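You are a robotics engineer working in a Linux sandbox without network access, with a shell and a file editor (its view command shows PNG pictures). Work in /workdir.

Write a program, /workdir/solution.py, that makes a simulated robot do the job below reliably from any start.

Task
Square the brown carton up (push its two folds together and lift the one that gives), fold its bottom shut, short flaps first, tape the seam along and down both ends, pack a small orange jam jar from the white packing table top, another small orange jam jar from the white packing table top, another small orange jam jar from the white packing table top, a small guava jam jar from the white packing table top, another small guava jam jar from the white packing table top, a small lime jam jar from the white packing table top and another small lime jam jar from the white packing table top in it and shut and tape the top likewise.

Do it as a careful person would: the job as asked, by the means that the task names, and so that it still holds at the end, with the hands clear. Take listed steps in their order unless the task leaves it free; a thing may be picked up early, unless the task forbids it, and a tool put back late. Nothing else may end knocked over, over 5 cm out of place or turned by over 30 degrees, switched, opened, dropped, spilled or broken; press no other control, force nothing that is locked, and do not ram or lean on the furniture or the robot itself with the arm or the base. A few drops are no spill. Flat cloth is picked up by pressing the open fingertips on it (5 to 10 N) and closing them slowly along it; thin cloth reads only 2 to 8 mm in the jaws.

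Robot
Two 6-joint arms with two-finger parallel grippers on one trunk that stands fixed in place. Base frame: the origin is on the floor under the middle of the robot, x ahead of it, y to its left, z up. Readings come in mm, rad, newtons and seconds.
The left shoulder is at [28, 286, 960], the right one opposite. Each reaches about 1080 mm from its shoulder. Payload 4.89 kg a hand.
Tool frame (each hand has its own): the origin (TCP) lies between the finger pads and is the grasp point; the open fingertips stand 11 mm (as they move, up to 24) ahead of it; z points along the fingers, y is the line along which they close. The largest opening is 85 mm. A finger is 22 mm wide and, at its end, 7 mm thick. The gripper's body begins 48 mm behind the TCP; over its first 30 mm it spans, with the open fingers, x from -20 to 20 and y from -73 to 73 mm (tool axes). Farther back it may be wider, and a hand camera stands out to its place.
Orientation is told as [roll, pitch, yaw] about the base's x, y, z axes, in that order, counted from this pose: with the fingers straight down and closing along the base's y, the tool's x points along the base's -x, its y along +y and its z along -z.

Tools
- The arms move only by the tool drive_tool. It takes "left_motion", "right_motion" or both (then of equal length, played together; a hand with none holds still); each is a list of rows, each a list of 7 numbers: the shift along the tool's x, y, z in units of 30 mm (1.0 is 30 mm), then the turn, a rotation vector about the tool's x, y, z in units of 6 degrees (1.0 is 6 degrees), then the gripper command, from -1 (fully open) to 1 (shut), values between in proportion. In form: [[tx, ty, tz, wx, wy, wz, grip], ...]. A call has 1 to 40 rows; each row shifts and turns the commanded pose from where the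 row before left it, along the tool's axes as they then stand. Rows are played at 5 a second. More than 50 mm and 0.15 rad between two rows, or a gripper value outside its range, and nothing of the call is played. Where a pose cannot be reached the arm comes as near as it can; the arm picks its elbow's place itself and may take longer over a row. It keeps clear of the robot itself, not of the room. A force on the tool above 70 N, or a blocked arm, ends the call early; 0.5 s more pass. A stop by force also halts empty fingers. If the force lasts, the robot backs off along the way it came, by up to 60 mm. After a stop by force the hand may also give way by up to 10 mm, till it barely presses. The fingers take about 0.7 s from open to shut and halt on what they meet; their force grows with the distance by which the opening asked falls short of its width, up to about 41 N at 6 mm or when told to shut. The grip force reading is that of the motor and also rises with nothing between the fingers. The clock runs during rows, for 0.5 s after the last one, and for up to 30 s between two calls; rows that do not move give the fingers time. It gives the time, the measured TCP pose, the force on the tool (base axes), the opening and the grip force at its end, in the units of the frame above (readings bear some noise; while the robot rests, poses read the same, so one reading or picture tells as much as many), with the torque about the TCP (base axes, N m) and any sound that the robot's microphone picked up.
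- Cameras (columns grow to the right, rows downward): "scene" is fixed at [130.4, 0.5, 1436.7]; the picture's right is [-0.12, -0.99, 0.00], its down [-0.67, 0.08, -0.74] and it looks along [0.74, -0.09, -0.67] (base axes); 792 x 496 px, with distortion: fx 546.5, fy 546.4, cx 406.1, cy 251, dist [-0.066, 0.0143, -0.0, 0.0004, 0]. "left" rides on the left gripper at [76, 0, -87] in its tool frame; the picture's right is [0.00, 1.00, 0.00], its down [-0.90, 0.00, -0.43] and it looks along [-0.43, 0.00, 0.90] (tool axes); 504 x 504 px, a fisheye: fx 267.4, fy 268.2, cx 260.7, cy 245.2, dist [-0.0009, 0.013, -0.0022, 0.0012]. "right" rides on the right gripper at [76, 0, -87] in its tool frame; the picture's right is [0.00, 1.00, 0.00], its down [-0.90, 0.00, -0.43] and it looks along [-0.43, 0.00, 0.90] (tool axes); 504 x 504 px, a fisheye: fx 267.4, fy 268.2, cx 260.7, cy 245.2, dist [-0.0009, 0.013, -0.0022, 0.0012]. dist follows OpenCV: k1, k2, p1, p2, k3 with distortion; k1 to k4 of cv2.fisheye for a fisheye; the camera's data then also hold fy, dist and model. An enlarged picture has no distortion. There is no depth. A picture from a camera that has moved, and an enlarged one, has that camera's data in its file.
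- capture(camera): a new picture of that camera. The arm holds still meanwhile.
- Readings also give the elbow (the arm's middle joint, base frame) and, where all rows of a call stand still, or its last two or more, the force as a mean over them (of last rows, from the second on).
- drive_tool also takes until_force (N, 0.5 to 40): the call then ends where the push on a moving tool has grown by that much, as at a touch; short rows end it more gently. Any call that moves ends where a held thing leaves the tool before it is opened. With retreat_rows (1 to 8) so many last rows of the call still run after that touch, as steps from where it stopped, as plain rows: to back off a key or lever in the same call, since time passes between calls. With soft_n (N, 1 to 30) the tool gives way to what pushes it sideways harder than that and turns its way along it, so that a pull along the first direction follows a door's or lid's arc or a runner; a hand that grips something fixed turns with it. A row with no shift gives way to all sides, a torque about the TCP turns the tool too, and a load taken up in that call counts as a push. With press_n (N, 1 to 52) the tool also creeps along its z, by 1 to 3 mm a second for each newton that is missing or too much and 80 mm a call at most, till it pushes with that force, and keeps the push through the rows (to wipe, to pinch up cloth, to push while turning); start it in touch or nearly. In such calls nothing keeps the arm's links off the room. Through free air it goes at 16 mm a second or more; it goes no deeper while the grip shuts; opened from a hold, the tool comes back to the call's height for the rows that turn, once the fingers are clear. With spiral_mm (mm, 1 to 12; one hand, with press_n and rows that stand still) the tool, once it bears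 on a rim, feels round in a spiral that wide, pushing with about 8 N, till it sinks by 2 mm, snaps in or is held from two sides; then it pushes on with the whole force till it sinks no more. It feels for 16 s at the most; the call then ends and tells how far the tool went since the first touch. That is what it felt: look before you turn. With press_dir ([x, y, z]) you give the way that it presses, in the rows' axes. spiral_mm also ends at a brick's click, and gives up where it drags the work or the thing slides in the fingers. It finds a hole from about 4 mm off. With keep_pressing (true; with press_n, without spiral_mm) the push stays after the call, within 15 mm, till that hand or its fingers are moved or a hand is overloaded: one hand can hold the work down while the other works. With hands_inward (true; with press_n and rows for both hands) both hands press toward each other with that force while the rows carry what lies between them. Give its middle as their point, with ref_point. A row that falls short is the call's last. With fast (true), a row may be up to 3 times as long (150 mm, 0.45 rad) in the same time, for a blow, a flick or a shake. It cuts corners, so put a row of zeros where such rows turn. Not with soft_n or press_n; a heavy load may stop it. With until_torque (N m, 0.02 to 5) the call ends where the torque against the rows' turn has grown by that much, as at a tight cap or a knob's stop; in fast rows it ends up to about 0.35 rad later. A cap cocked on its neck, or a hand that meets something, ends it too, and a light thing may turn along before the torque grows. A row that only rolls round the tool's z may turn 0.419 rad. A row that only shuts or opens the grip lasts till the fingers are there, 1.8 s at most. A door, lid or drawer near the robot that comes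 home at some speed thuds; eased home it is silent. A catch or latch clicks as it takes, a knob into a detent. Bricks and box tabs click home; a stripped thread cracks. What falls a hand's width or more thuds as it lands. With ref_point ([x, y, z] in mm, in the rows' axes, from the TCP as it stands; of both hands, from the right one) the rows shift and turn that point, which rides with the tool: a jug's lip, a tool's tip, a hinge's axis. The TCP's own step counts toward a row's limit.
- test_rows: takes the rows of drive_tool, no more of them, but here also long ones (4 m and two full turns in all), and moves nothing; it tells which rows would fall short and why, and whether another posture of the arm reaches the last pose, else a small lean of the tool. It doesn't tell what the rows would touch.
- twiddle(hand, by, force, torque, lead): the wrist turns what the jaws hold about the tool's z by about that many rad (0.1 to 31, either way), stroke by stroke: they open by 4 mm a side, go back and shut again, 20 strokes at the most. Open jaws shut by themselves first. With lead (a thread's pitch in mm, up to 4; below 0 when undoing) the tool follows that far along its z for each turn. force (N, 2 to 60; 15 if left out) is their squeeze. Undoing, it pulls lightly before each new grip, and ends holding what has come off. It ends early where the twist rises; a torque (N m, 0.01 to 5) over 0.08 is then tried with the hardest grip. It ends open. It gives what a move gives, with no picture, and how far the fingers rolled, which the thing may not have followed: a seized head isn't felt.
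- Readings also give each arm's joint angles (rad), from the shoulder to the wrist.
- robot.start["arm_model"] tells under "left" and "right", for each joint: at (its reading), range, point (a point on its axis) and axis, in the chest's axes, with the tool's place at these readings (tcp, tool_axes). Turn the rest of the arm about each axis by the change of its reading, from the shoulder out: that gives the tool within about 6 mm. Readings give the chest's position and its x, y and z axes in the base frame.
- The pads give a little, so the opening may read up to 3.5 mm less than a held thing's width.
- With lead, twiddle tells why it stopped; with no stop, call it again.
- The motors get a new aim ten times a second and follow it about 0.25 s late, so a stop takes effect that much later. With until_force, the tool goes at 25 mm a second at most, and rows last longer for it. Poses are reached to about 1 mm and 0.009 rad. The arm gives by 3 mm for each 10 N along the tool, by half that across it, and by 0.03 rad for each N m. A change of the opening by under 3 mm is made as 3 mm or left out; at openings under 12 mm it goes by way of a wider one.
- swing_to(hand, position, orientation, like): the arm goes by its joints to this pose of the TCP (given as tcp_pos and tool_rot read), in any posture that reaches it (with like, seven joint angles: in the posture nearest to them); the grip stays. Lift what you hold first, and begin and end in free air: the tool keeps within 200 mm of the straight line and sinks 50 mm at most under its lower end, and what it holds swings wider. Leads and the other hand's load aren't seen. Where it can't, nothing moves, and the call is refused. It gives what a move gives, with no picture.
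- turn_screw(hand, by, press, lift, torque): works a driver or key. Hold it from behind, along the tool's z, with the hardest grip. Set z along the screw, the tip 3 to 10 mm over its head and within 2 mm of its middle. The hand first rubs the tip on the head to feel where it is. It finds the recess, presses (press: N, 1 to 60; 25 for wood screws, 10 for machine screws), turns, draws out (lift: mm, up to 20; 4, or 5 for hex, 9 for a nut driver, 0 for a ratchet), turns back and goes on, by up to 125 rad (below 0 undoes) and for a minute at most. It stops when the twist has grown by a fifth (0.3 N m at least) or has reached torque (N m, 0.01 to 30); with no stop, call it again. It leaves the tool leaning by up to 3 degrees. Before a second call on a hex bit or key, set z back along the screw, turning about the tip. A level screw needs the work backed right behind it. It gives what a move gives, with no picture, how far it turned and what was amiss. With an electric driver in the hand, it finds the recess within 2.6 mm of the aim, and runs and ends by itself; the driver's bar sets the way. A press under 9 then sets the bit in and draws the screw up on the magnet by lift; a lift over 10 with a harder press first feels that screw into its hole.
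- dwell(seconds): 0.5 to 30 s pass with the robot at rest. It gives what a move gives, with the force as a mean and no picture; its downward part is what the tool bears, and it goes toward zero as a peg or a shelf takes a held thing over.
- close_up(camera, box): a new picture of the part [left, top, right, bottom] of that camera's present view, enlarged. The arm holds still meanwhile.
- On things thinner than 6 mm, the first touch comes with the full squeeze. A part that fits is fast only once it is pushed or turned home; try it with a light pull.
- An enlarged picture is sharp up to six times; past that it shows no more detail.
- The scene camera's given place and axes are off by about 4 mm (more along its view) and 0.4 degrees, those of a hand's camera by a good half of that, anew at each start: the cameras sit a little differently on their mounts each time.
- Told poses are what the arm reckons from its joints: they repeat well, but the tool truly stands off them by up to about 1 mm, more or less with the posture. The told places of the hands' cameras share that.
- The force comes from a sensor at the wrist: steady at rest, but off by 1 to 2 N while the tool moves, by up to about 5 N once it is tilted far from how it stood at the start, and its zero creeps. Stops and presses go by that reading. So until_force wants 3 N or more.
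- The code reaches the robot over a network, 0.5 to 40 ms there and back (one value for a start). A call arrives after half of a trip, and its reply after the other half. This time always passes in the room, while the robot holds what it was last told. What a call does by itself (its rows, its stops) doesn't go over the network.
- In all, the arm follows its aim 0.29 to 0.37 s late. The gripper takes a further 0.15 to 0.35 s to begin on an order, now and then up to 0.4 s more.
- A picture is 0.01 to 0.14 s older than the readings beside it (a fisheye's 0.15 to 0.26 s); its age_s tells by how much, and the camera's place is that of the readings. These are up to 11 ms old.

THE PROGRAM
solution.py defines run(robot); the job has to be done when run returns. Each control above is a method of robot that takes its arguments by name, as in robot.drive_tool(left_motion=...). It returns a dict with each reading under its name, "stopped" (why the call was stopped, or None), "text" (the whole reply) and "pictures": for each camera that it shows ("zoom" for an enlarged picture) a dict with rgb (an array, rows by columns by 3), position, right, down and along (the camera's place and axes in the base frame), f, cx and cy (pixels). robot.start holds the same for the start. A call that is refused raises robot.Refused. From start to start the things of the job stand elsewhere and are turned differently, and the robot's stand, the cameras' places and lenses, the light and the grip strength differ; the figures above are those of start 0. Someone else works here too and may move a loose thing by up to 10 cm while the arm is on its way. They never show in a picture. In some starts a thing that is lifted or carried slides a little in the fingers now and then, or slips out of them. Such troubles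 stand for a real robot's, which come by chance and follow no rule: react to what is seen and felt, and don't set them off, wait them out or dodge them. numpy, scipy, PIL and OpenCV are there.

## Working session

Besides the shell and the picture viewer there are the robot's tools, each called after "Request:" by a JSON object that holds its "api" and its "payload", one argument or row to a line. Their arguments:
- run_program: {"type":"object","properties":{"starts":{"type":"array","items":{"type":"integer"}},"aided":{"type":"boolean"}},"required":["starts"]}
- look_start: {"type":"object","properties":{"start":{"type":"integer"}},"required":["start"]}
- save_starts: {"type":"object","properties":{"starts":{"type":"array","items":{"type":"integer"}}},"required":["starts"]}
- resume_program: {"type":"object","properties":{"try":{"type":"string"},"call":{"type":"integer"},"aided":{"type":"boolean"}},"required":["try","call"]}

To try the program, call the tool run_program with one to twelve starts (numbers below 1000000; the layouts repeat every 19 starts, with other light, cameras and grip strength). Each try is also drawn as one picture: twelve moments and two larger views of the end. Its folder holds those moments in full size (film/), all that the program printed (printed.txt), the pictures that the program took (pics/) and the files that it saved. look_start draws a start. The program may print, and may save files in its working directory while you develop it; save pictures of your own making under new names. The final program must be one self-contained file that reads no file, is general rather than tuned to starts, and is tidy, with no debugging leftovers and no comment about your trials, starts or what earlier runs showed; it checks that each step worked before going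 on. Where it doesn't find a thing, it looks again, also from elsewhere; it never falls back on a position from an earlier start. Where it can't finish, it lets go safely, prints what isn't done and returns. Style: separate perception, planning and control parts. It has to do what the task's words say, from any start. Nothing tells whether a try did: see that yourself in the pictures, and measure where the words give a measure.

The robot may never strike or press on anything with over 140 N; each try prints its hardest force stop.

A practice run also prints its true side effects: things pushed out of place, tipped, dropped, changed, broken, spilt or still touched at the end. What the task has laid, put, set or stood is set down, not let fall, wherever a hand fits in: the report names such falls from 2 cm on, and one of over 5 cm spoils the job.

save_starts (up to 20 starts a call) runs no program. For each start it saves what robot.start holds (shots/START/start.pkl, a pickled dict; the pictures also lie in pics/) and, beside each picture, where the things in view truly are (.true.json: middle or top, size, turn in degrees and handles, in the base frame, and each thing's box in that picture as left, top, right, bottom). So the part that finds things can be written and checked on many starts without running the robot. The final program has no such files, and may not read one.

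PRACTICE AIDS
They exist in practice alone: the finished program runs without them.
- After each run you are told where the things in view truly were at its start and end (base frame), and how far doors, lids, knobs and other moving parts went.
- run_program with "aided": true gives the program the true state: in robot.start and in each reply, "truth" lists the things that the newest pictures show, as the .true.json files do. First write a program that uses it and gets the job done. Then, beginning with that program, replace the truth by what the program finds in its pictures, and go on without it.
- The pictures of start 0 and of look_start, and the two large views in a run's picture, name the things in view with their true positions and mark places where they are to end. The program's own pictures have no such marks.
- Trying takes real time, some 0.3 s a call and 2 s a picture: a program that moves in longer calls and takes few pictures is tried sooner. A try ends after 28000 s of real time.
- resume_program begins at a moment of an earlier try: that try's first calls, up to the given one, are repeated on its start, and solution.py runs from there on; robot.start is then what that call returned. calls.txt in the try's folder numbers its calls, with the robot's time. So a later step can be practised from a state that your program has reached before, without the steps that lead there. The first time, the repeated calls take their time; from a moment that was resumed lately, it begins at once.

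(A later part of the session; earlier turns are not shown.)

```bash
cd /workdir && cat src/p7_job.py
```

```text
# ----------------------------------------------------------------------------
# The job: its steps, each with its check
# ----------------------------------------------------------------------------

class Job:
    TRIES = 4
    FIRM = (1.0, 1, 1, 1, 1)          # how well the corner and the upper flaps are known, in degrees

    def __init__(self, hands):
        self.hands, self.room = hands, Room(hands.chest())
        self.scene, self.mover, self.layout = Scene(hands, self.room), Mover(hands, self.room), Layout(self.room)

    def steps(self):
        return [('find the things', self.survey),
                ('square the carton up', self.square),
                ('stand the carton bottom up', self.stand),
                ('fold the bottom shut', self.fold),
                ('tape the bottom', self.tape),
                ('turn the carton over', self.turn_over),
                ('open the top flaps', self.spread),
                *[(f'pack jar {i + 1} ({kind})', functools.partial(self.pack, kind, slot))
                  for i, (kind, slot) in enumerate(zip(JAR_ORDER, JAR_SLOTS))],
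                ('fold the top shut', self.fold),
                ('tape the top', self.tape)]

    # Looking

    def survey(self):
        """Find the table from high up, then the things on it; its height by touch, and how the cameras sit."""
        scene, hands = self.scene, self.hands
        views = self.find_table()
        scene.survey(views, 20)
        for left, right, roll in (((260, 180), (620, 190), 120), ((150, 200), (500, 200), -240)):
            self.mover.look({'left': vec(*left, 0), 'right': vec(*right, 30)}, roll)
            views += [scene.view(h) for h in HANDS]
            scene.survey(views, 20)
        scene.reframe(shift(z=self.feel_table()), views)
        scene.survey(views, 0.01)
        views = scene.calibrate(views)
        for left, right in (((350, 200), (650, 280)), ((120, 120), (560, 100)), ((200, 300), (450, 300))):
            doubts = scene.survey(views, 0.01)
            if not doubts:
                return
            self.mover.look({'left': vec(*left, 0), 'right': vec(*right, 30)})
            views = views[-2:] + [scene.view(h) for h in HANDS]
        raise Trouble(f'these are not found: {", ".join(doubts)}')

    def find_table(self):
        """Returns the views in which it was found."""
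        scene, hands = self.scene, self.hands
        scene.reframe(shift(z=hands.chest()[2, 3] - 220))
        views = [scene.view(camera, picture) for camera, picture in hands.reply['pictures'].items()]
        hands.move({h: shift(z=max(350 - hands.aim(h)[2, 3], 0)) @ hands.aim(h) for h in HANDS})
        self.room.solids = {'unknown': unknown_solids()}
        for left, right in (((680, 150), (620, -330)), ((550, 400), (700, -100)), ((600, -100), (450, -550))):
            self.mover.look({'left': vec(*left, 0), 'right': vec(*right, 0)}, distance=500)
            views += [scene.view(h) for h in HANDS]
            if scene.find_table(views):
                return views
        raise Trouble('the packing table is not found')

    def feel_table(self):
        """The height of the table's top."""
        plan = self.mover.begin(itertools.chain(*map(feel_plans, HANDS)), 'feel the table')
        if not self.hands.play(plan, 'lower', 'touch'):
            raise Trouble('the table is not felt')
        (hand,) = plan.gaps
        height = self.hands.pose(hand)[2, 3] - tip_length(self.hands.gap(hand))
        self.hands.play(plan, 'leave')
        return height

    def observe(self, expected=None, loose=FIRM, free=HANDS):
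        """Look at the carton with the hands that are free, from elsewhere too if it is not found."""
        expected = expected or self.scene.carton
        self.scene.update(carton=expected)
        views = []
        for off in ((0, 0, 0), (60, 60, 60), (-60, -40, 100)):
            self.mover.look(dict.fromkeys(free, expected.middle[:3, 3] + off))
            views += [self.scene.view(h) for h in free]
            if self.scene.see_carton(views, expected, loose):
                self.scene.see_jars(views)
                return views
        raise Trouble('the carton is not found as it should be')

    def approach(self, plans, what):
        """Bring the hands to the start of a step on the carton; if it has been moved meanwhile, plan anew."""
        doubted = None
        for _ in range(self.TRIES):
            place, plan = self.scene.carton.place, self.mover.begin(plans(self.scene.carton), what)
            if self.scene.carton_stayed([self.scene.view(camera) for camera in (*plan.gaps, 'scene')]):
                return plan
            if doubted is not None and apart(doubted, place) < 6:
                return plan
            doubted = place
            self.observe()
        raise Trouble('the carton does not stay in its place')

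    # Squaring and standing the carton

    def square(self):
        for _ in range(self.TRIES):
            self.slide_clear()
            plan = self.approach(lambda carton: square_plans(carton.place), 'square the carton')
            flat, hands = self.scene.carton, self.hands
            if hands.play(plan, 'lower', 'beside', 'touch'):
                slack = (inv(flat.place) @ (fold_tips(flat.place, 2, 0, 0, (0, 0))['right'] - hands.aim('right')))[0, 3]
                hands.play(square_plan(flat.place, plan.notes['spins'], slack), 'push', 'lift', 'open', 'bend', 'back', 'leave')
                self.observe(flat.but(place=flat.place @ shift(SQUARE_SHIFT), corner=84), (8, 2, 2, 2, 2))
                if self.scene.carton.corner > 70:
                    return
            else:
                hands.move(plan.start)
                self.observe()
        raise Trouble('the carton does not stay open')

    def slide_clear(self):
        """Slide the flat carton to where the hands have room at both its folds."""
        goal, margin = self.layout.squaring_place(self.scene.carton.place)
        if goal is None:
            raise Trouble('there is no room to square the carton')
        for _ in range(self.TRIES):
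            if self.room.best(square_plans(self.scene.carton.place))[1] > margin - 4:
                return
            self.hands.play(self.approach(lambda carton: slide_plans(carton.place, goal), 'slide the carton'))
            self.observe(self.scene.carton.but(place=goal))

    def stand(self):
        hands, lying = self.hands, self.scene.carton
        place, _ = self.layout.bottom_place(lying.place, lying.corner)
        if place is None:
            raise Trouble('there is no room to fold the bottom')
        plan = self.approach(lambda c: self.layout.standing(lying_middle(c.place, c.corner), place, c.corner)[:1], 'stand the carton')
        hands.play(plan, 'reach')
        hands.grip({'left': 0}, 2)
        hands.play(plan, 'turn', 'set')
        hands.grip({'left': 40}, 2)
        hands.play(plan, 'leave')
        self.observe(Carton(place, 0, STANDING_CORNER), (5, 3, 3, 3, 3))

    # Folding and taping

    def fold(self):
        """Fold the upper flaps, the short ones first; the right hand then stays on the long ones."""
        hands, mover, scene = self.hands, self.mover, self.scene
        opened = max(0.0, -min(scene.carton.upper)) if scene.carton.lower == SHUT else 0.0
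        short = self.approach(lambda carton: short_flap_plans(carton.top, opened), 'fold the short flaps')
        hands.play(short, 'lower', 'fold', 'bridge', 'leave')
        self.observe(scene.carton.but(upper=(97, 97, *scene.carton.upper[2:])), (3, 1, 1, 4, 4), ['left'])
        left = mover.begin(left_flap_plans(scene.carton.top, opened), 'fold the left flap', True)
        hands.play(left, 'lower', 'fold', 'press')
        hands.play(short, 'release')
        scene.update(carton=scene.carton.but(upper=(90, 90, scene.carton.upper[2], 90)))
        self.holder = mover.begin(right_flap_plans(scene.carton.top, opened), 'fold the right flap', True)
        hands.play(self.holder, 'lower', 'fold', 'hold')
        hands.play(left, 'leave')
        self.observe(scene.carton.but(upper=SHUT, corner=89), (2, 1, 1, 1, 1), ['left'])

    def take_gun(self, grip):
        """Returns where the gun lay."""
        hands, mover, scene = self.hands, self.mover, self.scene
        for _ in range(self.TRIES):
            expected = scene.gun
            mover.begin([gun_plan(expected, grip)], 'take the gun', True)
            if not scene.see_gun([scene.view('left')]):
                mover.look({'left': expected[:3, 3]})
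                scene.see_gun([scene.view('left')])
            elif apart(scene.gun, expected) < 15:
                home, plan = scene.gun, gun_plan(scene.gun, grip)
                hands.move(plan.start)
                hands.play(plan, 'reach')
                hands.grip({'left': 0}, 2)
                if 19 < hands.gap('left') < 26:
                    hands.play(plan, 'lift')
                    scene.update(gun=None)
                    mover.held['left'] = carried(grip, GUN_PARTS)
                    return home
                hands.grip({'left': 55})
                hands.move(plan.start)
        raise Trouble('the gun is not in the hand')

    def gun_grip(self, grip):
        """How the gun sits in the hand now."""
        grip, sure = find_gun_in_hand(self.scene.view('left'), self.hands.pose('left'), grip)
        if sure < self.scene.SURE or self.hands.gap('left') < 15:
            raise Trouble('the gun is no longer in the hand')
        self.mover.held['left'] = carried(grip, GUN_PARTS)
        return grip

    def return_gun(self, home, grip):
        hands = self.hands
        self.mover.travel({'left': shift(z=60) @ home @ grip})
        grip = self.gun_grip(grip)
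        hands.move({'left': [shift(z=60) @ home @ grip, shift(z=14) @ home @ grip]}, speed=80)
        hands.move({'left': shift(z=-8) @ home @ grip}, speed=15, until_force=3)
        hands.grip({'left': 55}, 2)
        del self.mover.held['left']
        hands.move({'left': hands.aim('left') @ shift(z=-90)})
        self.scene.update(gun=home)

    def tape(self):
        hands, top = self.hands, self.scene.carton.top
        room = self.room.without('gun')
        grip = max(GUN_GRIPS, key=lambda g: min(room.best([tape_plan(top, drooped(g, a))])[1] for a in (0, 7)))
        home = self.take_gun(grip)
        grip = self.lay_tape(top, grip)
        hands.play(self.holder, 'leave')
        self.return_gun(home, grip)
        self.observe()

    def lay_tape(self, top, grip):
        """One strip from the near wall to the far one; the roller's push is set right by feel on each face."""
        hands = self.hands
        hands.play(self.mover.begin([tape_plan(top, drooped(grip, 3)).until('near')], 'tape', True), 'near')
        grip = self.gun_grip(grip)
        hands.play(tape_plan(top, grip), 'near')
        free = hands.force('left')
        for before, stroke in (((), 'on'), (('up',), 'top'), (('join', 'aside', 'along', 'over'), 'round')):
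            for name in before:
                hands.play(self.holder if name == 'aside' else tape_plan(top, grip), name)
            tilt, normal, wanted = ROLLER_PUSHES[stroke]
            outward = top[:3, :3] @ (normal[0], 0, normal[1])
            for _ in range(self.TRIES):
                hands.play(tape_plan(top, grip), stroke)
                excess = (hands.force('left') - free) @ outward - wanted
                if abs(excess) < 1.3:
                    break
                top = pose(outward * np.clip(excess * (roller_give(tilt, normal) @ normal), -4, 4)) @ top
        plan = tape_plan(top, grip)
        hands.play(plan, 'down')
        hands.heard = ''
        for tilt in CUT_TILTS:
            if 'snap' not in hands.heard:
                hands.play(plan, f'cut {tilt}')
        hands.play(plan, 'leave')
        return grip

    # Turning the carton over and opening its top

    def turn_over(self):
        goal, _ = self.layout.top_place()
        if goal is None:
            raise Trouble('there is no room to pack the carton')
        pitch = 0
        for _ in range(2 * self.TRIES):
            carry = self.layout.turning(self.scene.carton.place, pitch, goal)
            if carry is None:
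                break
            plan = self.approach(lambda c: self.layout.carrying(Carry(c.place, carry.goal, carry.pitches))[:1], 'carry the carton')
            self.hands.play(plan)
            pitch = carry.pitches[1]
            self.observe(Carton(carry.goal, lower=SHUT) if abs(pitch) == 180 else Carton(carry.goal, pitch, upper=SHUT))
            if abs(pitch) == 180 and apart(self.scene.carton.place, goal) < 15:
                return
        raise Trouble('there is no room to turn the carton over')

    def spread(self):
        for pair in SPREAD_PAIRS:
            self.hands.play(self.approach(lambda carton: spread_plans(carton.top, pair), 'open the top flaps'))
            upper = [-SPREAD_REST if flap in pair else angle for flap, angle in zip(FLAPS, self.scene.carton.upper)]
            self.observe(self.scene.carton.but(upper=tuple(upper)), (1, 8, 8, 8, 8))

    # Packing

    def take_jar(self, kind, near=None):
        """Take a jar of this kind, the one at near if that is given; returns the grip on it."""
        hands, mover, scene = self.hands, self.mover, self.scene
        for attempt in range(2 * self.TRIES):
            places = sorted((p for k, p in scene.jars if k == kind), key=lambda p: np.linalg.norm(p - self.room.arms['right'].place))
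            if near is not None:
                places = sorted(places, key=lambda p: np.linalg.norm(p - near))[:1]
            if not places:
                mover.look({'right': vec(*((620, 190), (450, 280), (680, 330))[attempt % 3], 30)})
                scene.see_jars([scene.view('right')])
                continue
            place, plan = self.easiest_pick(places)
            mover.begin([plan], 'take a jar')
            seen = [p for k, p in scene.see_jars([scene.view('right')]) if k == kind and np.linalg.norm(p - place) < 12]
            if not seen:
                continue
            grip = plan.notes['grip']
            plan = pick_plan('right', seen[0], grip)
            hands.move(plan.start)
            if not hands.play(plan, 'reach'):
                hands.grip({'right': 0}, 2)
                if 36 < hands.gap('right') < 45:
                    hands.play(plan, 'lift')
                    scene.update(jars=[jar for jar in scene.jars if jar[1] is not seen[0]])
                    mover.held['right'] = jar_parts(grip)
                    return grip
                hands.grip({'right': 64})
            hands.move(plan.start)
        raise Trouble(f'no {kind} jar could be taken')

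    def easiest_pick(self, places):
        """Of the jars at these places, the one that the hand takes with the least lean, and its plan."""
        best, first = (None, None, -np.inf), heading(self.hands.aim('right') @ turn(DOWN))
        for lean, place in itertools.product((0, 15, 30, 45), places):
            room = self.room.without('jars')
            room.solids['jars'] = jar_solids([p for _, p in self.scene.jars if p is not place])
            plan, margin = room.best(pick_plans('right', place, {lean, -lean}, first))
            if margin > best[2] + 1:
                best = place, plan, margin
            if best[2] > 3:
                break
        if best[2] < self.mover.LEAST:
            raise Trouble('there is no room to take a jar')
        if self.room.margin(best[1], others=self.mover.others()) < self.room.margin(best[1]) - 1:
            self.mover.make_way('left', best[1])
        return best[:2]

    def set_down(self, plan):
        """Lower the held jar and let go of it, unless it meets something on the way; tells whether it stands."""
        hands = self.hands
        hands.play(plan, 'lower', 'set')
        if hands.pose('right')[2, 3] > plan.notes['at'][2, 3] + 9:
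            hands.move(plan.start)
            return False
        hands.grip({'right': 49}, 2)
        del self.mover.held['right']
        hands.play(plan, 'leave')
        return True

    def set_aside(self, kind, grip):
        """Stand the held jar on a free spot where the hand can take it from straight above; returns the spot."""
        def putting(spot):
            return put_plans('right', shift(*spot), grip, range(0, 360, 30), 75, ('table',))

        now = self.hands.aim('right')[:3, 3]
        spots = sorted(grid(range(420, 721, 30), range(50, 291, 30), 0), key=lambda p: np.linalg.norm(p - now))
        spot, _ = roomiest(spots, [lambda p: min(s.distance(p + 26 * UP) for s in self.obstacles()) - 55,
                                   lambda p: self.room.best(pick_plans('right', p, (0,)))[1],
                                   lambda p: self.room.best(putting(p))[1]])
        if spot is None or not self.set_down(self.mover.begin(putting(spot), 'set a jar aside')):
            raise Trouble('a jar could not be set aside')
        self.scene.update(jars=self.scene.jars + [(kind, spot)])
        return spot

    def obstacles(self):
        return itertools.chain(*self.room.without('table').solids.values())

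    def pack(self, kind, slot):
        grip = self.take_jar(kind)
        if grip[2, 2] > -0.99:
            grip = self.take_jar(kind, self.set_aside(kind, grip))
        for _ in range(self.TRIES):
            self.mover.begin(pack_plans('right', self.scene.carton.top, slot), 'pack a jar')
            self.observe(loose=(1, 4, 4, 4, 4), free=['left'])
            if self.set_down(self.mover.begin(pack_plans('right', self.scene.carton.top, slot), 'pack a jar')):
                return
        raise Trouble('a jar does not go into its place')
```

```bash
cd /workdir && cat src/p0_geometry.py src/p1_model.py src/p2_room.py
```

```text
import contextlib
import copy
import dataclasses
import functools
import itertools

import cv2
import numpy as np
from scipy.optimize import least_squares
from scipy.spatial.transform import Rotation

HANDS = ('left', 'right')
OTHER = {'left': 'right', 'right': 'left'}
DOWN = np.diag([-1.0, 1.0, -1.0])
UP = np.array([0.0, 0.0, 1.0])


class Trouble(Exception):
    """A step could not be done, or did not hold up to its check."""


# ----------------------------------------------------------------------------
# Geometry: poses are 4 x 4 matrices, lengths in mm, angles in degrees
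# ----------------------------------------------------------------------------

def vec(*v):
    return np.array(v, float)


def unit(v):
    v = np.asarray(v, float)
    return v / np.linalg.norm(v, axis=-1, keepdims=True)


def sin(a):
    return np.sin(np.radians(a))


def cos(a):
    return np.cos(np.radians(a))


def rx(a):
    return np.array([[1, 0, 0], [0, cos(a), -sin(a)], [0, sin(a), cos(a)]])


def ry(a):
    return np.array([[cos(a), 0, sin(a)], [0, 1, 0], [-sin(a), 0, cos(a)]])


def rz(a):
    return np.array([[cos(a), -sin(a), 0], [sin(a), cos(a), 0], [0, 0, 1]])


def pose(p=(0, 0, 0), R=None):
    M = np.eye(4)
    M[:3, 3] = p
    if R is not None:
        M[:3, :3] = R
    return M


def shift(x=0.0, y=0.0, z=0.0):
    return pose((x, y, z))


def turn(R):
    return pose(R=R)


def inv(M):
    return pose(-M[:3, :3].T @ M[:3, 3], M[:3, :3].T)


def apply(M, points):
    return np.asarray(points, float) @ M[:3, :3].T + M[:3, 3]


def heading(M):
    return np.degrees(np.arctan2(M[1, 0], M[0, 0]))


def wrap(a, period=360.0):
    return (a + period / 2) % period - period / 2


def rotvec(R):
    return Rotation.from_matrix(R).as_rotvec()


def blend(a, b, s):
    step = Rotation.from_rotvec(s * rotvec(a[:3, :3].T @ b[:3, :3])).as_matrix()
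    return pose(a[:3, 3] * (1 - s) + b[:3, 3] * s, a[:3, :3] @ step)


def aim_tool(p, z, x):
    """Tool pose at p with its fingers along z and its camera side toward x."""
    z = unit(z)
    x = unit(np.asarray(x, float) - z * (z @ x))
    return pose(p, np.c_[x, np.cross(z, x), z])


def segment_gap(a, b, c, d):
    """Distance between the segments a-b and c-d, over any leading axes."""
    u, v, w = b - a, d - c, a - c
    uu, uv, vv = (u * u).sum(-1) + 1e-9, (u * v).sum(-1), (v * v).sum(-1) + 1e-9
    uw, vw = (u * w).sum(-1), (v * w).sum(-1)
    s = np.clip((uv * vw - vv * uw) / (uu * vv - uv * uv + 1e-9), 0, 1)
    t = np.clip((uv * s + vw) / vv, 0, 1)
    s = np.clip((uv * t - uw) / uu, 0, 1)
    return np.linalg.norm(w + s[..., None] * u - t[..., None] * v, axis=-1)


# ----------------------------------------------------------------------------
# The robot's own shape and joints
# ----------------------------------------------------------------------------

FINGER = 11.0
CAMERA_AT = vec(76, 0, -87)
CAMERA_AXES = np.c_[[0, 1, 0], [-0.9035, 0, -0.4286], [-0.4286, 0, 0.9035]]


def tip_length(gap):
    """How far the fingertips stand ahead of the grasp point at this opening."""
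    return float(np.interp(gap, [0, 30, 45, 60, 85], [24, 23.7, 22.3, 19, 11]))


class Solid:
    """A convex obstacle, bounded by planes."""

    def __init__(self, frame, low, high, cuts=()):
        planes = [(-np.eye(3)[i], -low[i]) for i in range(3)] + [(np.eye(3)[i], high[i]) for i in range(3)]
        planes += [(unit(n), unit(n) @ p) for n, p in cuts]
        self.normals = np.array([frame[:3, :3] @ n for n, _ in planes])
        self.offsets = np.array([d for _, d in planes]) + self.normals @ frame[:3, 3]

    def distance(self, points):
        d = points @ self.normals.T - self.offsets
        return np.maximum(d.max(-1), np.linalg.norm(np.maximum(d[..., :6], 0), axis=-1))


class Arm:
    """Joints and bounding capsules of one arm; poses are given in the work frame."""

    UPPER, FORE, SIDE, DROP, TOOL = 425.0, 392.0, 134.0, 100.0, 242.0
    LIMITS = np.array([[-2.967, 2.967], [-1.658, 1.954], [0.035, 2.862], [-1.152, 4.764], [0.0, 2.967],
                       [-3.054, 3.054]])
    LINK_RADII = [62, 60, 52, 58, 42, 41, 41, 40]
    HAND = [((0, -48, -62), (0, 48, -62), 23), ((40, 0, -110), (83, 0, -96), 19), ((-38, 0, -88), (-38, 0, -105), 19)]
    FIRST_MOVING = 4
    SELF_PAIRS = np.array([(a, b) for a in range(5, 13) for b in range(3)] + [(a, 4) for a in range(8, 13)] + [(4, 0)])

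    def __init__(self, hand, chest):
        self.sign = 1.0 if hand == 'left' else -1.0
        self.chest = chest
        self.root = vec(60, 420 * self.sign, 0)
        self.beam = Solid(chest, (-120, -555, -260), (160, 555, -162))
        self.mast = Solid(chest, (-120, -20, -162), (-80, 20, 560))

    @property
    def place(self):
        return apply(self.chest, self.root)

    def joints(self, poses):
        """Joint angles for tool poses, and by how many mm each pose lies out of reach."""
        M, s = inv(self.chest) @ np.asarray(poses), self.sign
        t = M[:, :3, 2]
        W = M[:, :3, 3] - self.TOOL * t - self.root
        r = np.hypot(W[:, 0], W[:, 1])
        az = np.arctan2(W[:, 1], W[:, 0]) + s * np.arcsin(np.minimum(1, self.SIDE / r))
        d, a = np.c_[np.cos(az), np.sin(az), 0 * az], np.c_[-np.sin(az), np.cos(az), 0 * az]
        q5 = np.arccos(np.clip(-s * (t * a).sum(1), -1, 1))
        ps = np.arctan2((t * d).sum(1), t[:, 2]) - np.pi / 2
        e = np.sin(ps)[:, None] * d + np.cos(ps)[:, None] * UP
        P = W - self.DROP * e
        x, z = (P * d).sum(1), P[:, 2]
        q3 = np.arccos(np.clip((x * x + z * z - self.UPPER ** 2 - self.FORE ** 2) / (2 * self.UPPER * self.FORE), -1, 1))
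        q2 = np.arctan2(x, z) - np.arctan2(self.FORE * np.sin(q3), self.UPPER + self.FORE * np.cos(q3))
        q4 = (q2 + q3 + np.pi / 2 - ps + 1.3) % (2 * np.pi) - 1.3
        q6 = np.arctan2(-s * (t * np.cross(-e, M[:, :3, 0])).sum(1), -(e * M[:, :3, 0]).sum(1))
        beyond = np.maximum(np.hypot(x, z) - self.UPPER - self.FORE, self.SIDE + 40 - r)
        return np.c_[-s * az, q2, q3, q4, q5, q6], beyond

    def chain(self, q):
        """Tool poses and the links' end points for rows of joint angles."""
        s, az = self.sign, -self.sign * q[:, 0]
        d, inward = np.c_[np.cos(az), np.sin(az), 0 * az], -s * np.c_[-np.sin(az), np.cos(az), 0 * az]

        def ray(angle):
            return np.sin(angle)[:, None] * d + np.cos(angle)[:, None] * UP

        B = self.root + 0 * d
        E = B + self.UPPER * ray(q[:, 1])
        W1 = E + self.FORE * ray(q[:, 1] + q[:, 2])
        ps = q[:, 1] + q[:, 2] - q[:, 3] + np.pi / 2
        e = ray(ps)
        t = np.sin(q[:, 4:5]) * ray(ps + np.pi / 2) + np.cos(q[:, 4:5]) * inward
        W2 = W1 + self.SIDE * inward
        W = W2 + self.DROP * e
        x = -e * np.cos(q[:, 5:6]) + s * np.cross(t, e) * np.sin(q[:, 5:6])
        M = np.tile(np.eye(4), (len(q), 1, 1))
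        M[:, :3] = np.stack([x, np.cross(t, x), t, W + self.TOOL * t], -1)
        links = np.array([(B - 130 * UP, B), (B, B + 150 * inward), (B + 138 * inward, E + 138 * inward),
                          (E + 150 * inward, E), (E + 7 * inward, W1 + 7 * inward), (W1 - 10 * inward, W2),
                          (W2 - 20 * e, W), (W - 20 * t, W + 122 * t)])
        return self.chest @ M, apply(self.chest, links.transpose(2, 0, 1, 3))

    def capsules(self, q, gap, held=()):
        """End points and radii: eight links, three parts of the hand, two fingers, then what is held."""
        M, links = self.chain(q)
        fingers = [((0, k * (gap / 2 + 4), tip_length(gap) - 9), (0, k * (gap / 4 + 26), -40), 9) for k in (1, -1)]
        parts = self.HAND + fingers + list(held)
        ends = np.array([p[:2] for p in parts], float)
        hand = np.einsum('nij,ckj->ncki', M[:, :3, :3], ends) + M[:, None, None, :3, 3]
        return np.concatenate([links, hand], 1), np.array(self.LINK_RADII + [p[2] for p in parts], float)

    def own_margin(self, q, ends, radii):
        """Room in mm before the arm meets itself, its stand, a joint's end or a stretched wrist."""
        a, b = self.SELF_PAIRS.T
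        body = segment_gap(ends[:, a, 0], ends[:, a, 1], ends[:, b, 0], ends[:, b, 1]) - radii[a] - radii[b]
        beam = self.beam.distance(ends[:, 5:]).min(-1) - radii[5:]
        mast = self.mast.distance(ends[:, 2:]).min(-1) - radii[2:]
        limit = np.minimum(q - self.LIMITS[:, 0], self.LIMITS[:, 1] - q).min(1)
        return np.min([body.min(1) - 33, beam.min(1) - 22, mast.min(1) - 35, 250 * (limit - 0.04), 250 * (q[:, 4] - 0.25)], 0)


# ----------------------------------------------------------------------------
# Planning: the room that a motion has, and routes through free air
# ----------------------------------------------------------------------------

class Plan:
    """Named strokes of one hand or both; its first stroke is a start in free air."""

    def __init__(self, gaps, touch=(), held=None, **notes):
        self.gaps, self.touch, self.held, self.notes, self.strokes = gaps, touch, held or {}, notes, []

    def add(self, name, paths, **pace):
        self.strokes.append((name, {h: np.reshape(p, (-1, 4, 4)) for h, p in paths.items()}, pace))
        return self

    @property
    def start(self):
        return {h: p[0] for h, p in self.strokes[0][1].items()}

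    def beside(self, other):
        """This plan played together with a plan of the same strokes for the other hand."""
        plan = Plan({**self.gaps, **other.gaps}, self.touch, **self.notes)
        plan.strokes = [(name, {**a, **b}, pace) for (name, a, pace), (_, b, _) in zip(self.strokes, other.strokes)]
        return plan

    def until(self, name):
        """This plan without what comes after the stroke of that name."""
        plan = Plan(self.gaps, self.touch, self.held, **self.notes)
        plan.strokes = self.strokes[:1 + [stroke[0] for stroke in self.strokes].index(name)]
        return plan

    def frames(self):
        """The poses of the hands at every waypoint."""
        rows = {h: [p] for h, p in self.start.items()}
        for _, paths, _ in self.strokes[1:]:
            for i in range(max(map(len, paths.values()))):
                for h, row in rows.items():
                    row.append(paths[h][min(i, len(paths[h]) - 1)] if h in paths else row[-1])
        return {h: np.array(row) for h, row in rows.items()}


class Room:
    """What the arms have to keep clear of; margins are mm beyond the least clearance."""

    AMPLE = 15.0
    ALONG = np.linspace(0, 1, 7)[:, None]
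    FIRST_HAND, FIRST_FINGER = 7, 11

    def __init__(self, chest):
        self.solids = {}
        self.place_robot(chest)

    def place_robot(self, chest):
        self.chest, self.arms = chest, {h: Arm(h, chest) for h in HANDS}

    def margins(self, joints, gaps, held, touch=(), others=None):
        """Margin at every row of joint angles; hands and what they hold may meet the solids in touch.

        others gives the joint angles and opening of a hand that stands still."""
        found, shapes = [], []
        for h, q in joints.items():
            arm = self.arms[h]
            ends, radii = arm.capsules(q, gaps[h], held.get(h, ()))
            found.append(arm.own_margin(q, ends, radii))
            radii = self.padded(radii)
            shapes.append((ends, radii))
            points = ends[:, :, :1] + self.ALONG * (ends[:, :, 1:] - ends[:, :, :1])
            for name, solids in self.solids.items():
                last = None if name not in touch else self.FIRST_FINGER if name == 'table' else self.FIRST_HAND
                parts = slice(arm.FIRST_MOVING, last)
                found += [(solid.distance(points[:, parts]).min(-1) - radii[parts]).min(-1) for solid in solids]
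        for h, (q, gap) in (others or {}).items():
            if h not in joints:
                ends, radii = self.arms[h].capsules(q[None], gap, held.get(h, ()))
                shapes.append((ends, self.padded(radii)))
        if len(shapes) == 2:
            (a, ra), (b, rb) = shapes
            apart = segment_gap(a[:, :, None, 0], a[:, :, None, 1], b[:, None, :, 0], b[:, None, :, 1]) - ra[:, None] - rb
            apart[:, self.FIRST_HAND:, self.FIRST_HAND:] += self.AMPLE + 12
            found.append(apart.min((1, 2)))
        return np.min(found, 0)

    def padded(self, radii):
        return radii + np.where(np.arange(len(radii)) < self.FIRST_HAND, 12.0, 8.0)

    def without(self, *names):
        room = copy.copy(self)
        room.solids = {name: solids for name, solids in self.solids.items() if name not in names}
        return room

    def clearance(self, points):
        """The margin of points of the carton from the other things on and round the table."""
        solids = itertools.chain(*self.without('table', 'carton').solids.values())
        return min(solid.distance(points).min() for solid in solids) - 5

    def margin(self, plan, place=None, others=None):
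        """The least margin of a plan, moved to place if that is given."""
        joints, least = {}, np.inf
        for h, poses in plan.frames.items():
            joints[h], beyond = self.arms[h].joints(poses if place is None else place @ poses)
            least = min(least, -beyond.max() - 5)
            if np.abs(np.diff(joints[h], axis=0)).max(initial=0) > 2.0:
                return -500.0
        return least if least < -20 else min(least, self.margins(joints, plan.gaps, plan.held, plan.touch, others).min())

    def best(self, plans, place=None, others=None):
        """The first plan with ample margin, else the one with the most; and that margin."""
        choice, most = None, -np.inf
        for plan in plans:
            margin = self.margin(plan, place, others)
            if margin > most:
                choice, most = plan, margin
            if most >= self.AMPLE:
                break
        return choice, min(most, self.AMPLE)

    def route(self, start, goal, gaps, held, others, seed=0):
        """Joint paths through free air from start to goal, or None; with a seed, not the straight way."""
        ends = self.margins({h: np.array([start[h], goal[h]]) for h in goal}, gaps, held, (), others)
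        chance = np.random.default_rng(seed)
        for attempt in range(20 * seed, 400):
            spread = min(30.0 + 3 * attempt, 260.0) if attempt else 0.0
            knots = {h: self.detour(h, start[h], goal[h], spread, chance) for h in goal}
            steps = np.max([np.abs(np.diff(k, axis=0)) @ (30, 30, 20, 12, 10, 4) for k in knots.values()], 0)
            at = np.r_[0, np.cumsum(steps + 0.1)]
            samples = np.linspace(0, at[-1], int(at[-1]) + 2)
            path = {h: np.array([np.interp(samples, at, k[:, j]) for j in range(6)]).T for h, k in knots.items()}
            wanted = np.min([ends[0] - 3 + 3 * samples, ends[1] - 3 + 3 * samples[::-1], 0 * samples + 10], 0)
            if (self.margins(path, gaps, held, (), others) >= wanted).all():
                return path
        return None

    def detour(self, hand, start, goal, spread, chance):
        """Four knots from start to goal; the inner two lie off the straight way by about spread, mostly higher."""
        if not spread:
            return np.linspace(start, goal, 4)
        arm = self.arms[hand]
        inner = start + np.sort(np.clip(chance.uniform(-0.4, 1.4, 2), 0, 1))[:, None] * (goal - start)
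        poses = arm.chain(inner)[0]
        poses[:, :3, 3] += spread * (chance.normal(size=(2, 3)) * (0.4, 0.4, 0.3) + (0, 0, 0.7))
        inner[:, :5] = arm.joints(poses)[0][:, :5]
        return np.vstack([start, inner, goal])
```

```bash
cd /workdir && cat src/p3_things.py src/p4b_layout.py
```

```text
# ----------------------------------------------------------------------------
# The shapes of the things
# ----------------------------------------------------------------------------

LONG, WIDE, CARD = 210.0, 140.0, 3.5
FLAP_END = 114.0                      # from the middle of the walls to the edge of a straight flap
HINGE = 39.0                          # from the middle of the walls to a short flap's hinge
LID = HINGE + 5.75                    # from the middle of the walls to the outside of the shut long flaps
FLAPS = {'near': (0, 106.75, 0, 72.0), 'far': (180, 106.75, 0, 72.0),       # heading, distance, height, length
         'right': (90, 71.75, 4, 71.0), 'left': (-90, 71.75, 4, 71.0)}
JAR_RADIUS, JAR_HEIGHT = 21.5, 52.0
JAR_LYING = pose((-JAR_HEIGHT / 2, 0, JAR_RADIUS), ry(90))
JAR_ORDER = ['orange'] * 3 + ['guava'] * 2 + ['lime'] * 2
JAR_SLOTS = [(76, 0, 90), (-76, 0, 90), (44, 40, 0), (-44, 40, 0), (0, 0, 0),     # x, y, the jaws' closing line
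             (44, -40, 0), (-44, -40, 0)]
TABLE_SIZE, TABLE_BOARD = (760.0, 600.0), 22.0
LEAFLET_SLOPE = unit((0, 136, 264))

GUN_GRIPS = [pose((-45, -17.8, 33), ry(-tilt) @ DOWN @ rz(180)) for tilt in (20, 35)]
GUN_ROLLER, ROLLER_RADIUS = vec(141.5, -50.4, 29), 12.0
GUN_PARTS = [((-140, -18, 29), (-30, -18, 29), 18), ((36, 11, 29), (36, 11, 29), 55), ((90, -30, 29), (135, -45, 29), 26)]


def hinge(top, flap):
    """A flap's hinge frame (x inward, z up); top lies between the upper short hinges, x along the seam."""
    angle, distance, height, _ = FLAPS[flap]
    return top @ pose((0, 0, height), rz(angle)) @ shift(-distance)


def outline(low, high):
    """Points along the twelve edges of a box."""
    grid = np.array(list(itertools.product(*[np.linspace(a, b, int((b - a) / 22) + 2) for a, b in zip(low, high)])))
    return grid[(np.isclose(grid, low) | np.isclose(grid, high)).sum(1) >= 2]


OUTSIDE = vec(LONG / 2 + CARD, WIDE / 2 + CARD)
FLAT_OUTLINE = outline((-LONG / 2, -FLAP_END, 0), (LONG / 2 + WIDE, FLAP_END, 12))
TUBE_OUTLINE = outline((-OUTSIDE[0] - 6, -FLAP_END, -OUTSIDE[1]), (OUTSIDE[0] + 6, FLAP_END, OUTSIDE[1]))
BOX_OUTLINE = outline((*-OUTSIDE, -FLAP_END), (*OUTSIDE, LID))
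BOTTOM_UP, UPRIGHT = shift(z=FLAP_END + HINGE), shift(z=LID + HINGE)     # from the table to the upper short hinges


def unknown_solids():
    """All that may stand on or beside a table, before anything has been found."""
    return [Solid(np.eye(4), (200, -2000, -700), (2000, 2000, 275))]


def table_solids():
    return [Solid(np.eye(4), (-20, -10, -80), (TABLE_SIZE[0] + 20, TABLE_SIZE[1], 0))]


def surroundings():
    """Space past the table's back and its far corner, where furniture may stand."""
    return [Solid(np.eye(4), (TABLE_SIZE[0] + 15, 110, -700), (2000, 2000, 170)),
            Solid(np.eye(4), (TABLE_SIZE[0] + 55, 150, -700), (2000, 2000, 255)),
            Solid(np.eye(4), (-1000, TABLE_SIZE[1] - 20, -700), (2000, 2000, 275))]


def leaflet_solids(foot):
    """The standing leaflet; foot lies in the middle of its front edge."""
    return [Solid(foot, (-216, -5, 0), (216, 200, 268), [(np.cross((1, 0, 0), LEAFLET_SLOPE), vec(0, -5, 0))])]


def gun_solids(gun):
    return [Solid(gun, (-155, -30, 0), (-15, -5, 48)), Solid(gun, (-16, -42, 0), (90, 64, 58)),
            Solid(gun, (90, -64, 0), (155, -10, 58))]


def jar_solids(places):
    corners = [rz(angle)[0] for angle in range(45, 360, 90)]
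    return [Solid(shift(*p[:2]), (-JAR_RADIUS, -JAR_RADIUS, 0), (JAR_RADIUS, JAR_RADIUS, JAR_HEIGHT),
                  [(n, JAR_RADIUS * n) for n in corners]) for p in places]


def carried(frame, parts):
    """Capsules given in a thing's frame, as seen from the tool that holds it at frame."""
    return [(apply(inv(frame), a), apply(inv(frame), b), r) for a, b, r in parts]


SHUT, STRAIGHT = (90.0,) * 4, (0.0,) * 4


@dataclasses.dataclass(frozen=True, eq=False)
class Carton:
    """The carton as it is on the table.

    It lies on a long wall, with place under that wall, while pitch is None; else place lies under its middle and
    it is tipped by pitch. The angles of the flaps at its two ends are in the order of FLAPS."""

    place: np.ndarray
    pitch: float = 0.0
    corner: float = 90.0
    upper: tuple = STRAIGHT
    lower: tuple = STRAIGHT

    def but(self, **changes):
        return dataclasses.replace(self, **changes)

    @property
    def middle(self):
        """The frame of its middle: x along the long walls, z toward the upper end."""
        if self.pitch is None:
            return self.place @ pose((WIDE / 2 * cos(self.corner), 0, CARD + WIDE / 2 * sin(self.corner)), rx(90))
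        height = OUTSIDE[0] if self.pitch else LID if self.lower == SHUT else FLAP_END
        return self.place @ pose((0, 0, height), ry(self.pitch))

    @property
    def top(self):
        return self.middle @ shift(z=HINGE)

    def panels(self):
        """The four walls and eight flaps, as frames and half sizes."""
        across, middle = WIDE / 2 * vec(cos(self.corner), sin(self.corner), 0), self.middle
        sides = [((-LONG / 2, 0, 0), self.corner - 90), ((LONG / 2, 0, 0), self.corner + 90), (-across, 90), (across, -90)]
        boxes = []
        for (at, angle), width, (_, _, height, length), upper, lower in zip(
                sides, (WIDE, WIDE, LONG, LONG), FLAPS.values(), self.upper, self.lower):
            wall = middle @ pose(at, rz(angle)) @ shift(-CARD / 2)
            boxes.append((wall, (CARD / 2, width / 2, HINGE + height)))
            for end, fold in ((1, upper), (-1, lower)):
                flap = wall @ pose((0, 0, end * (HINGE + height)), ry(end * fold)) @ shift(z=end * length / 2)
                boxes.append((flap, (CARD / 2, width / 2 - CARD * (width == WIDE), length / 2)))
        return boxes

    def solids(self):
        """Obstacles for the arms: the walls as one block, and each flap."""
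        panels = self.panels()
        low, high = ((-LONG / 2, -FLAP_END, 0), (LONG / 2 + WIDE, FLAP_END, 14))
        if self.corner < 10:
            return [Solid(self.place, low, high)]
        slant = WIDE / 2 * abs(cos(self.corner))
        half = vec(OUTSIDE[0] + slant, WIDE / 2 * sin(self.corner) + CARD, LID) + 2
        return [Solid(self.middle, -half, half)] + [Solid(frame, -vec(*size) - 4, vec(*size) + 4)
                                                    for i, (frame, size) in enumerate(panels) if i % 3]


# ----------------------------------------------------------------------------
# Planning: where on the table each stage takes place
# ----------------------------------------------------------------------------

def roomiest(choices, stages, enough=12.0):
    """The first choice that leaves every stage enough margin, else about the one whose tightest stage has the most."""
    stages, choice, most = list(stages), None, -30.0
    for candidate in choices:
        least = np.inf
        for i, stage in enumerate(stages):
            least = min(least, stage(candidate))
            if least < min(most + 1.5, enough):
                stages.insert(0, stages.pop(i))
                break
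        else:
            choice, most = candidate, least
            if most >= enough:
                break
    return choice, most


def apart(a, b):
    """How unlike two places on the table are, in mm; a degree counts as two."""
    return np.linalg.norm(a[:2, 3] - b[:2, 3]) + 2 * abs(wrap(heading(a) - heading(b)))


class Layout:
    """Places are frames on the table under the carton's middle, with x along the seam and away from the robot."""

    def __init__(self, room):
        self.room = room

    def places(self, angle):
        """Places along the table's front, first those before the robot with the seam at this angle to its gaze."""
        found = []
        for turned, u, back in itertools.product(range(-30, 31, 10), range(220, 541, 30), (0, 20, 45, 75)):
            direction = heading(self.room.chest) + angle + turned
            v = np.abs(rz(direction)[1, :2]) @ OUTSIDE - 6 + back
            aside = apply(inv(self.room.chest), (u, v, 0))[1]
            found.append((abs(turned) * 3 + abs(aside) / 2 + abs(back - 20), pose((u, v, 0), rz(direction))))
        return [place for _, place in sorted(found, key=lambda f: f[0])]

    def stage(self, plans, *gone):
        plans, room = list(plans), self.room.without('carton', *gone)
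        return lambda place: room.best(plans, place)[1]

    def closing(self, top, opened, *gone):
        """The stages of folding and taping one end."""
        tapes = [[self.stage([tape_plan(top, drooped(grip, a))], 'gun', *gone) for a in (0, 7)] for grip in GUN_GRIPS]
        return [lambda place: self.room.clearance(apply(place, BOX_OUTLINE + (0, 0, FLAP_END))) - 5,
                lambda place: max(min(stage(place) for stage in both) for both in tapes),
                *[self.stage(plans(top, opened), *gone) for plans in (right_flap_plans, left_flap_plans, short_flap_plans)]]

    def holding(self, pitch):
        return [self.stage(Carry(np.eye(4), np.eye(4), (pitch, pitch)).plans(h)) for h in HANDS]

    def bottom_place(self, flat, corner=85.0):
        """Where to fold and tape the bottom, if the carton is squared at flat."""
        lying = lying_middle(flat, corner)
        stages = [*self.closing(BOTTOM_UP, 0), *self.holding(0), lambda place: self.standing(lying, place, corner)[1]]
        return roomiest(self.places(60), stages, 10.0)

    def top_place(self):
        spreads = [self.stage(spread_plans(UPRIGHT, pair)) for pair in SPREAD_PAIRS]
        packs = [self.stage(pack_plans('right', UPRIGHT, slot), 'jars') for slot in JAR_SLOTS]
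        return roomiest(self.places(60), [*self.closing(UPRIGHT, SPREAD_REST, 'jars'), *spreads, *self.holding(180), *packs], 7.0)

    def standing(self, lying, place, corner=85.0):
        """The best way to stand the carton at place, either way round, and its margin."""
        found = []
        for goal in (place, place @ turn(rz(180))):
            plan, margin = self.room.best(stand_plans(lying, goal, corner))
            swept = np.vstack([apply(M, TUBE_OUTLINE) for M in stand_way(lying, goal)[1:]])
            found.append((plan, min(margin, self.room.clearance(swept))))
        return max(found, key=lambda f: f[1])

    def squaring_place(self, flat):
        """Where to square the flat carton; it stays if there is room."""
        def borne(goal):
            return apply(goal, [(-LONG / 2, -50, 0), (LONG / 2 + WIDE, -50, 0)])[:, 1].min() + 10

        def free(goal):
            return min((self.room.clearance(apply(blend(flat, goal, s), FLAT_OUTLINE)) + 8) / s - 8 for s in (0.2, 0.4, 0.7, 1))

        def slid(goal):
            return Room.AMPLE if goal is flat else self.room.best(slide_plans(flat, goal))[1]

        def midway(v, angle):
            row = [pose((u, v, 0), rz(angle)) for u in range(250, 411, 4)]
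            return max(row, key=lambda goal: min(self.room.clearance(apply(goal, FOLD_FINGERS)), 18) - apart(flat, goal) / 200)

        goals = [flat] + sorted((midway(v, a) for v in range(70, 231, 15) for a in range(-30, 31, 6)), key=lambda g: apart(flat, g))
        return roomiest(goals, [borne, free, self.stage(square_plans(np.eye(4))), slid], 4.0)

    def carrying(self, carry):
        """The plan of both hands for one lift, and its margin."""
        plan = Plan.beside(*[self.room.best(carry.plans(h))[0] for h in HANDS])
        return plan, min(self.room.clearance(carry.swept()), self.room.margin(plan))

    def turning(self, start, pitch, goal):
        """The next lift on the way from start, at this pitch, to upright at goal; it passes a place with room to tip."""
        def lifts(between, way):
            stops = [(start, 0), (between, 0), (between, way), (between, 2 * way), (goal, 2 * way)]
            return [Carry(a, b, (p, q)) for (a, p), (b, q) in zip(stops, stops[1:])]

        def margin(carry):
            swept = self.room.clearance(carry.swept())
            return swept if swept < -20 else self.carrying(carry)[1]

        if abs(pitch) == 180:
            return Carry(start, goal, (pitch, pitch))
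        if pitch:
            near = [start] + sorted(self.places(25), key=lambda place: apart(start, place))[:40]
            choices = [Carry(start, place, (pitch, 2 * pitch)) for place in [goal] + near]
            return roomiest(choices, [margin], 2.0)[0]
        choices = (lifts(*c) for c in itertools.product([start] + self.places(25), (-90, 90)))
        steps, least = roomiest(choices, [lambda steps, i=i: margin(steps[i]) for i in (2, 1, 0, 3)], 3.0)
        if steps is None:
            return None
        direct = Carry(start, steps[1].goal, steps[1].pitches)
        return direct if margin(direct) > min(least, 3.0) - 1 or steps[0].goal is start else steps[0]
```

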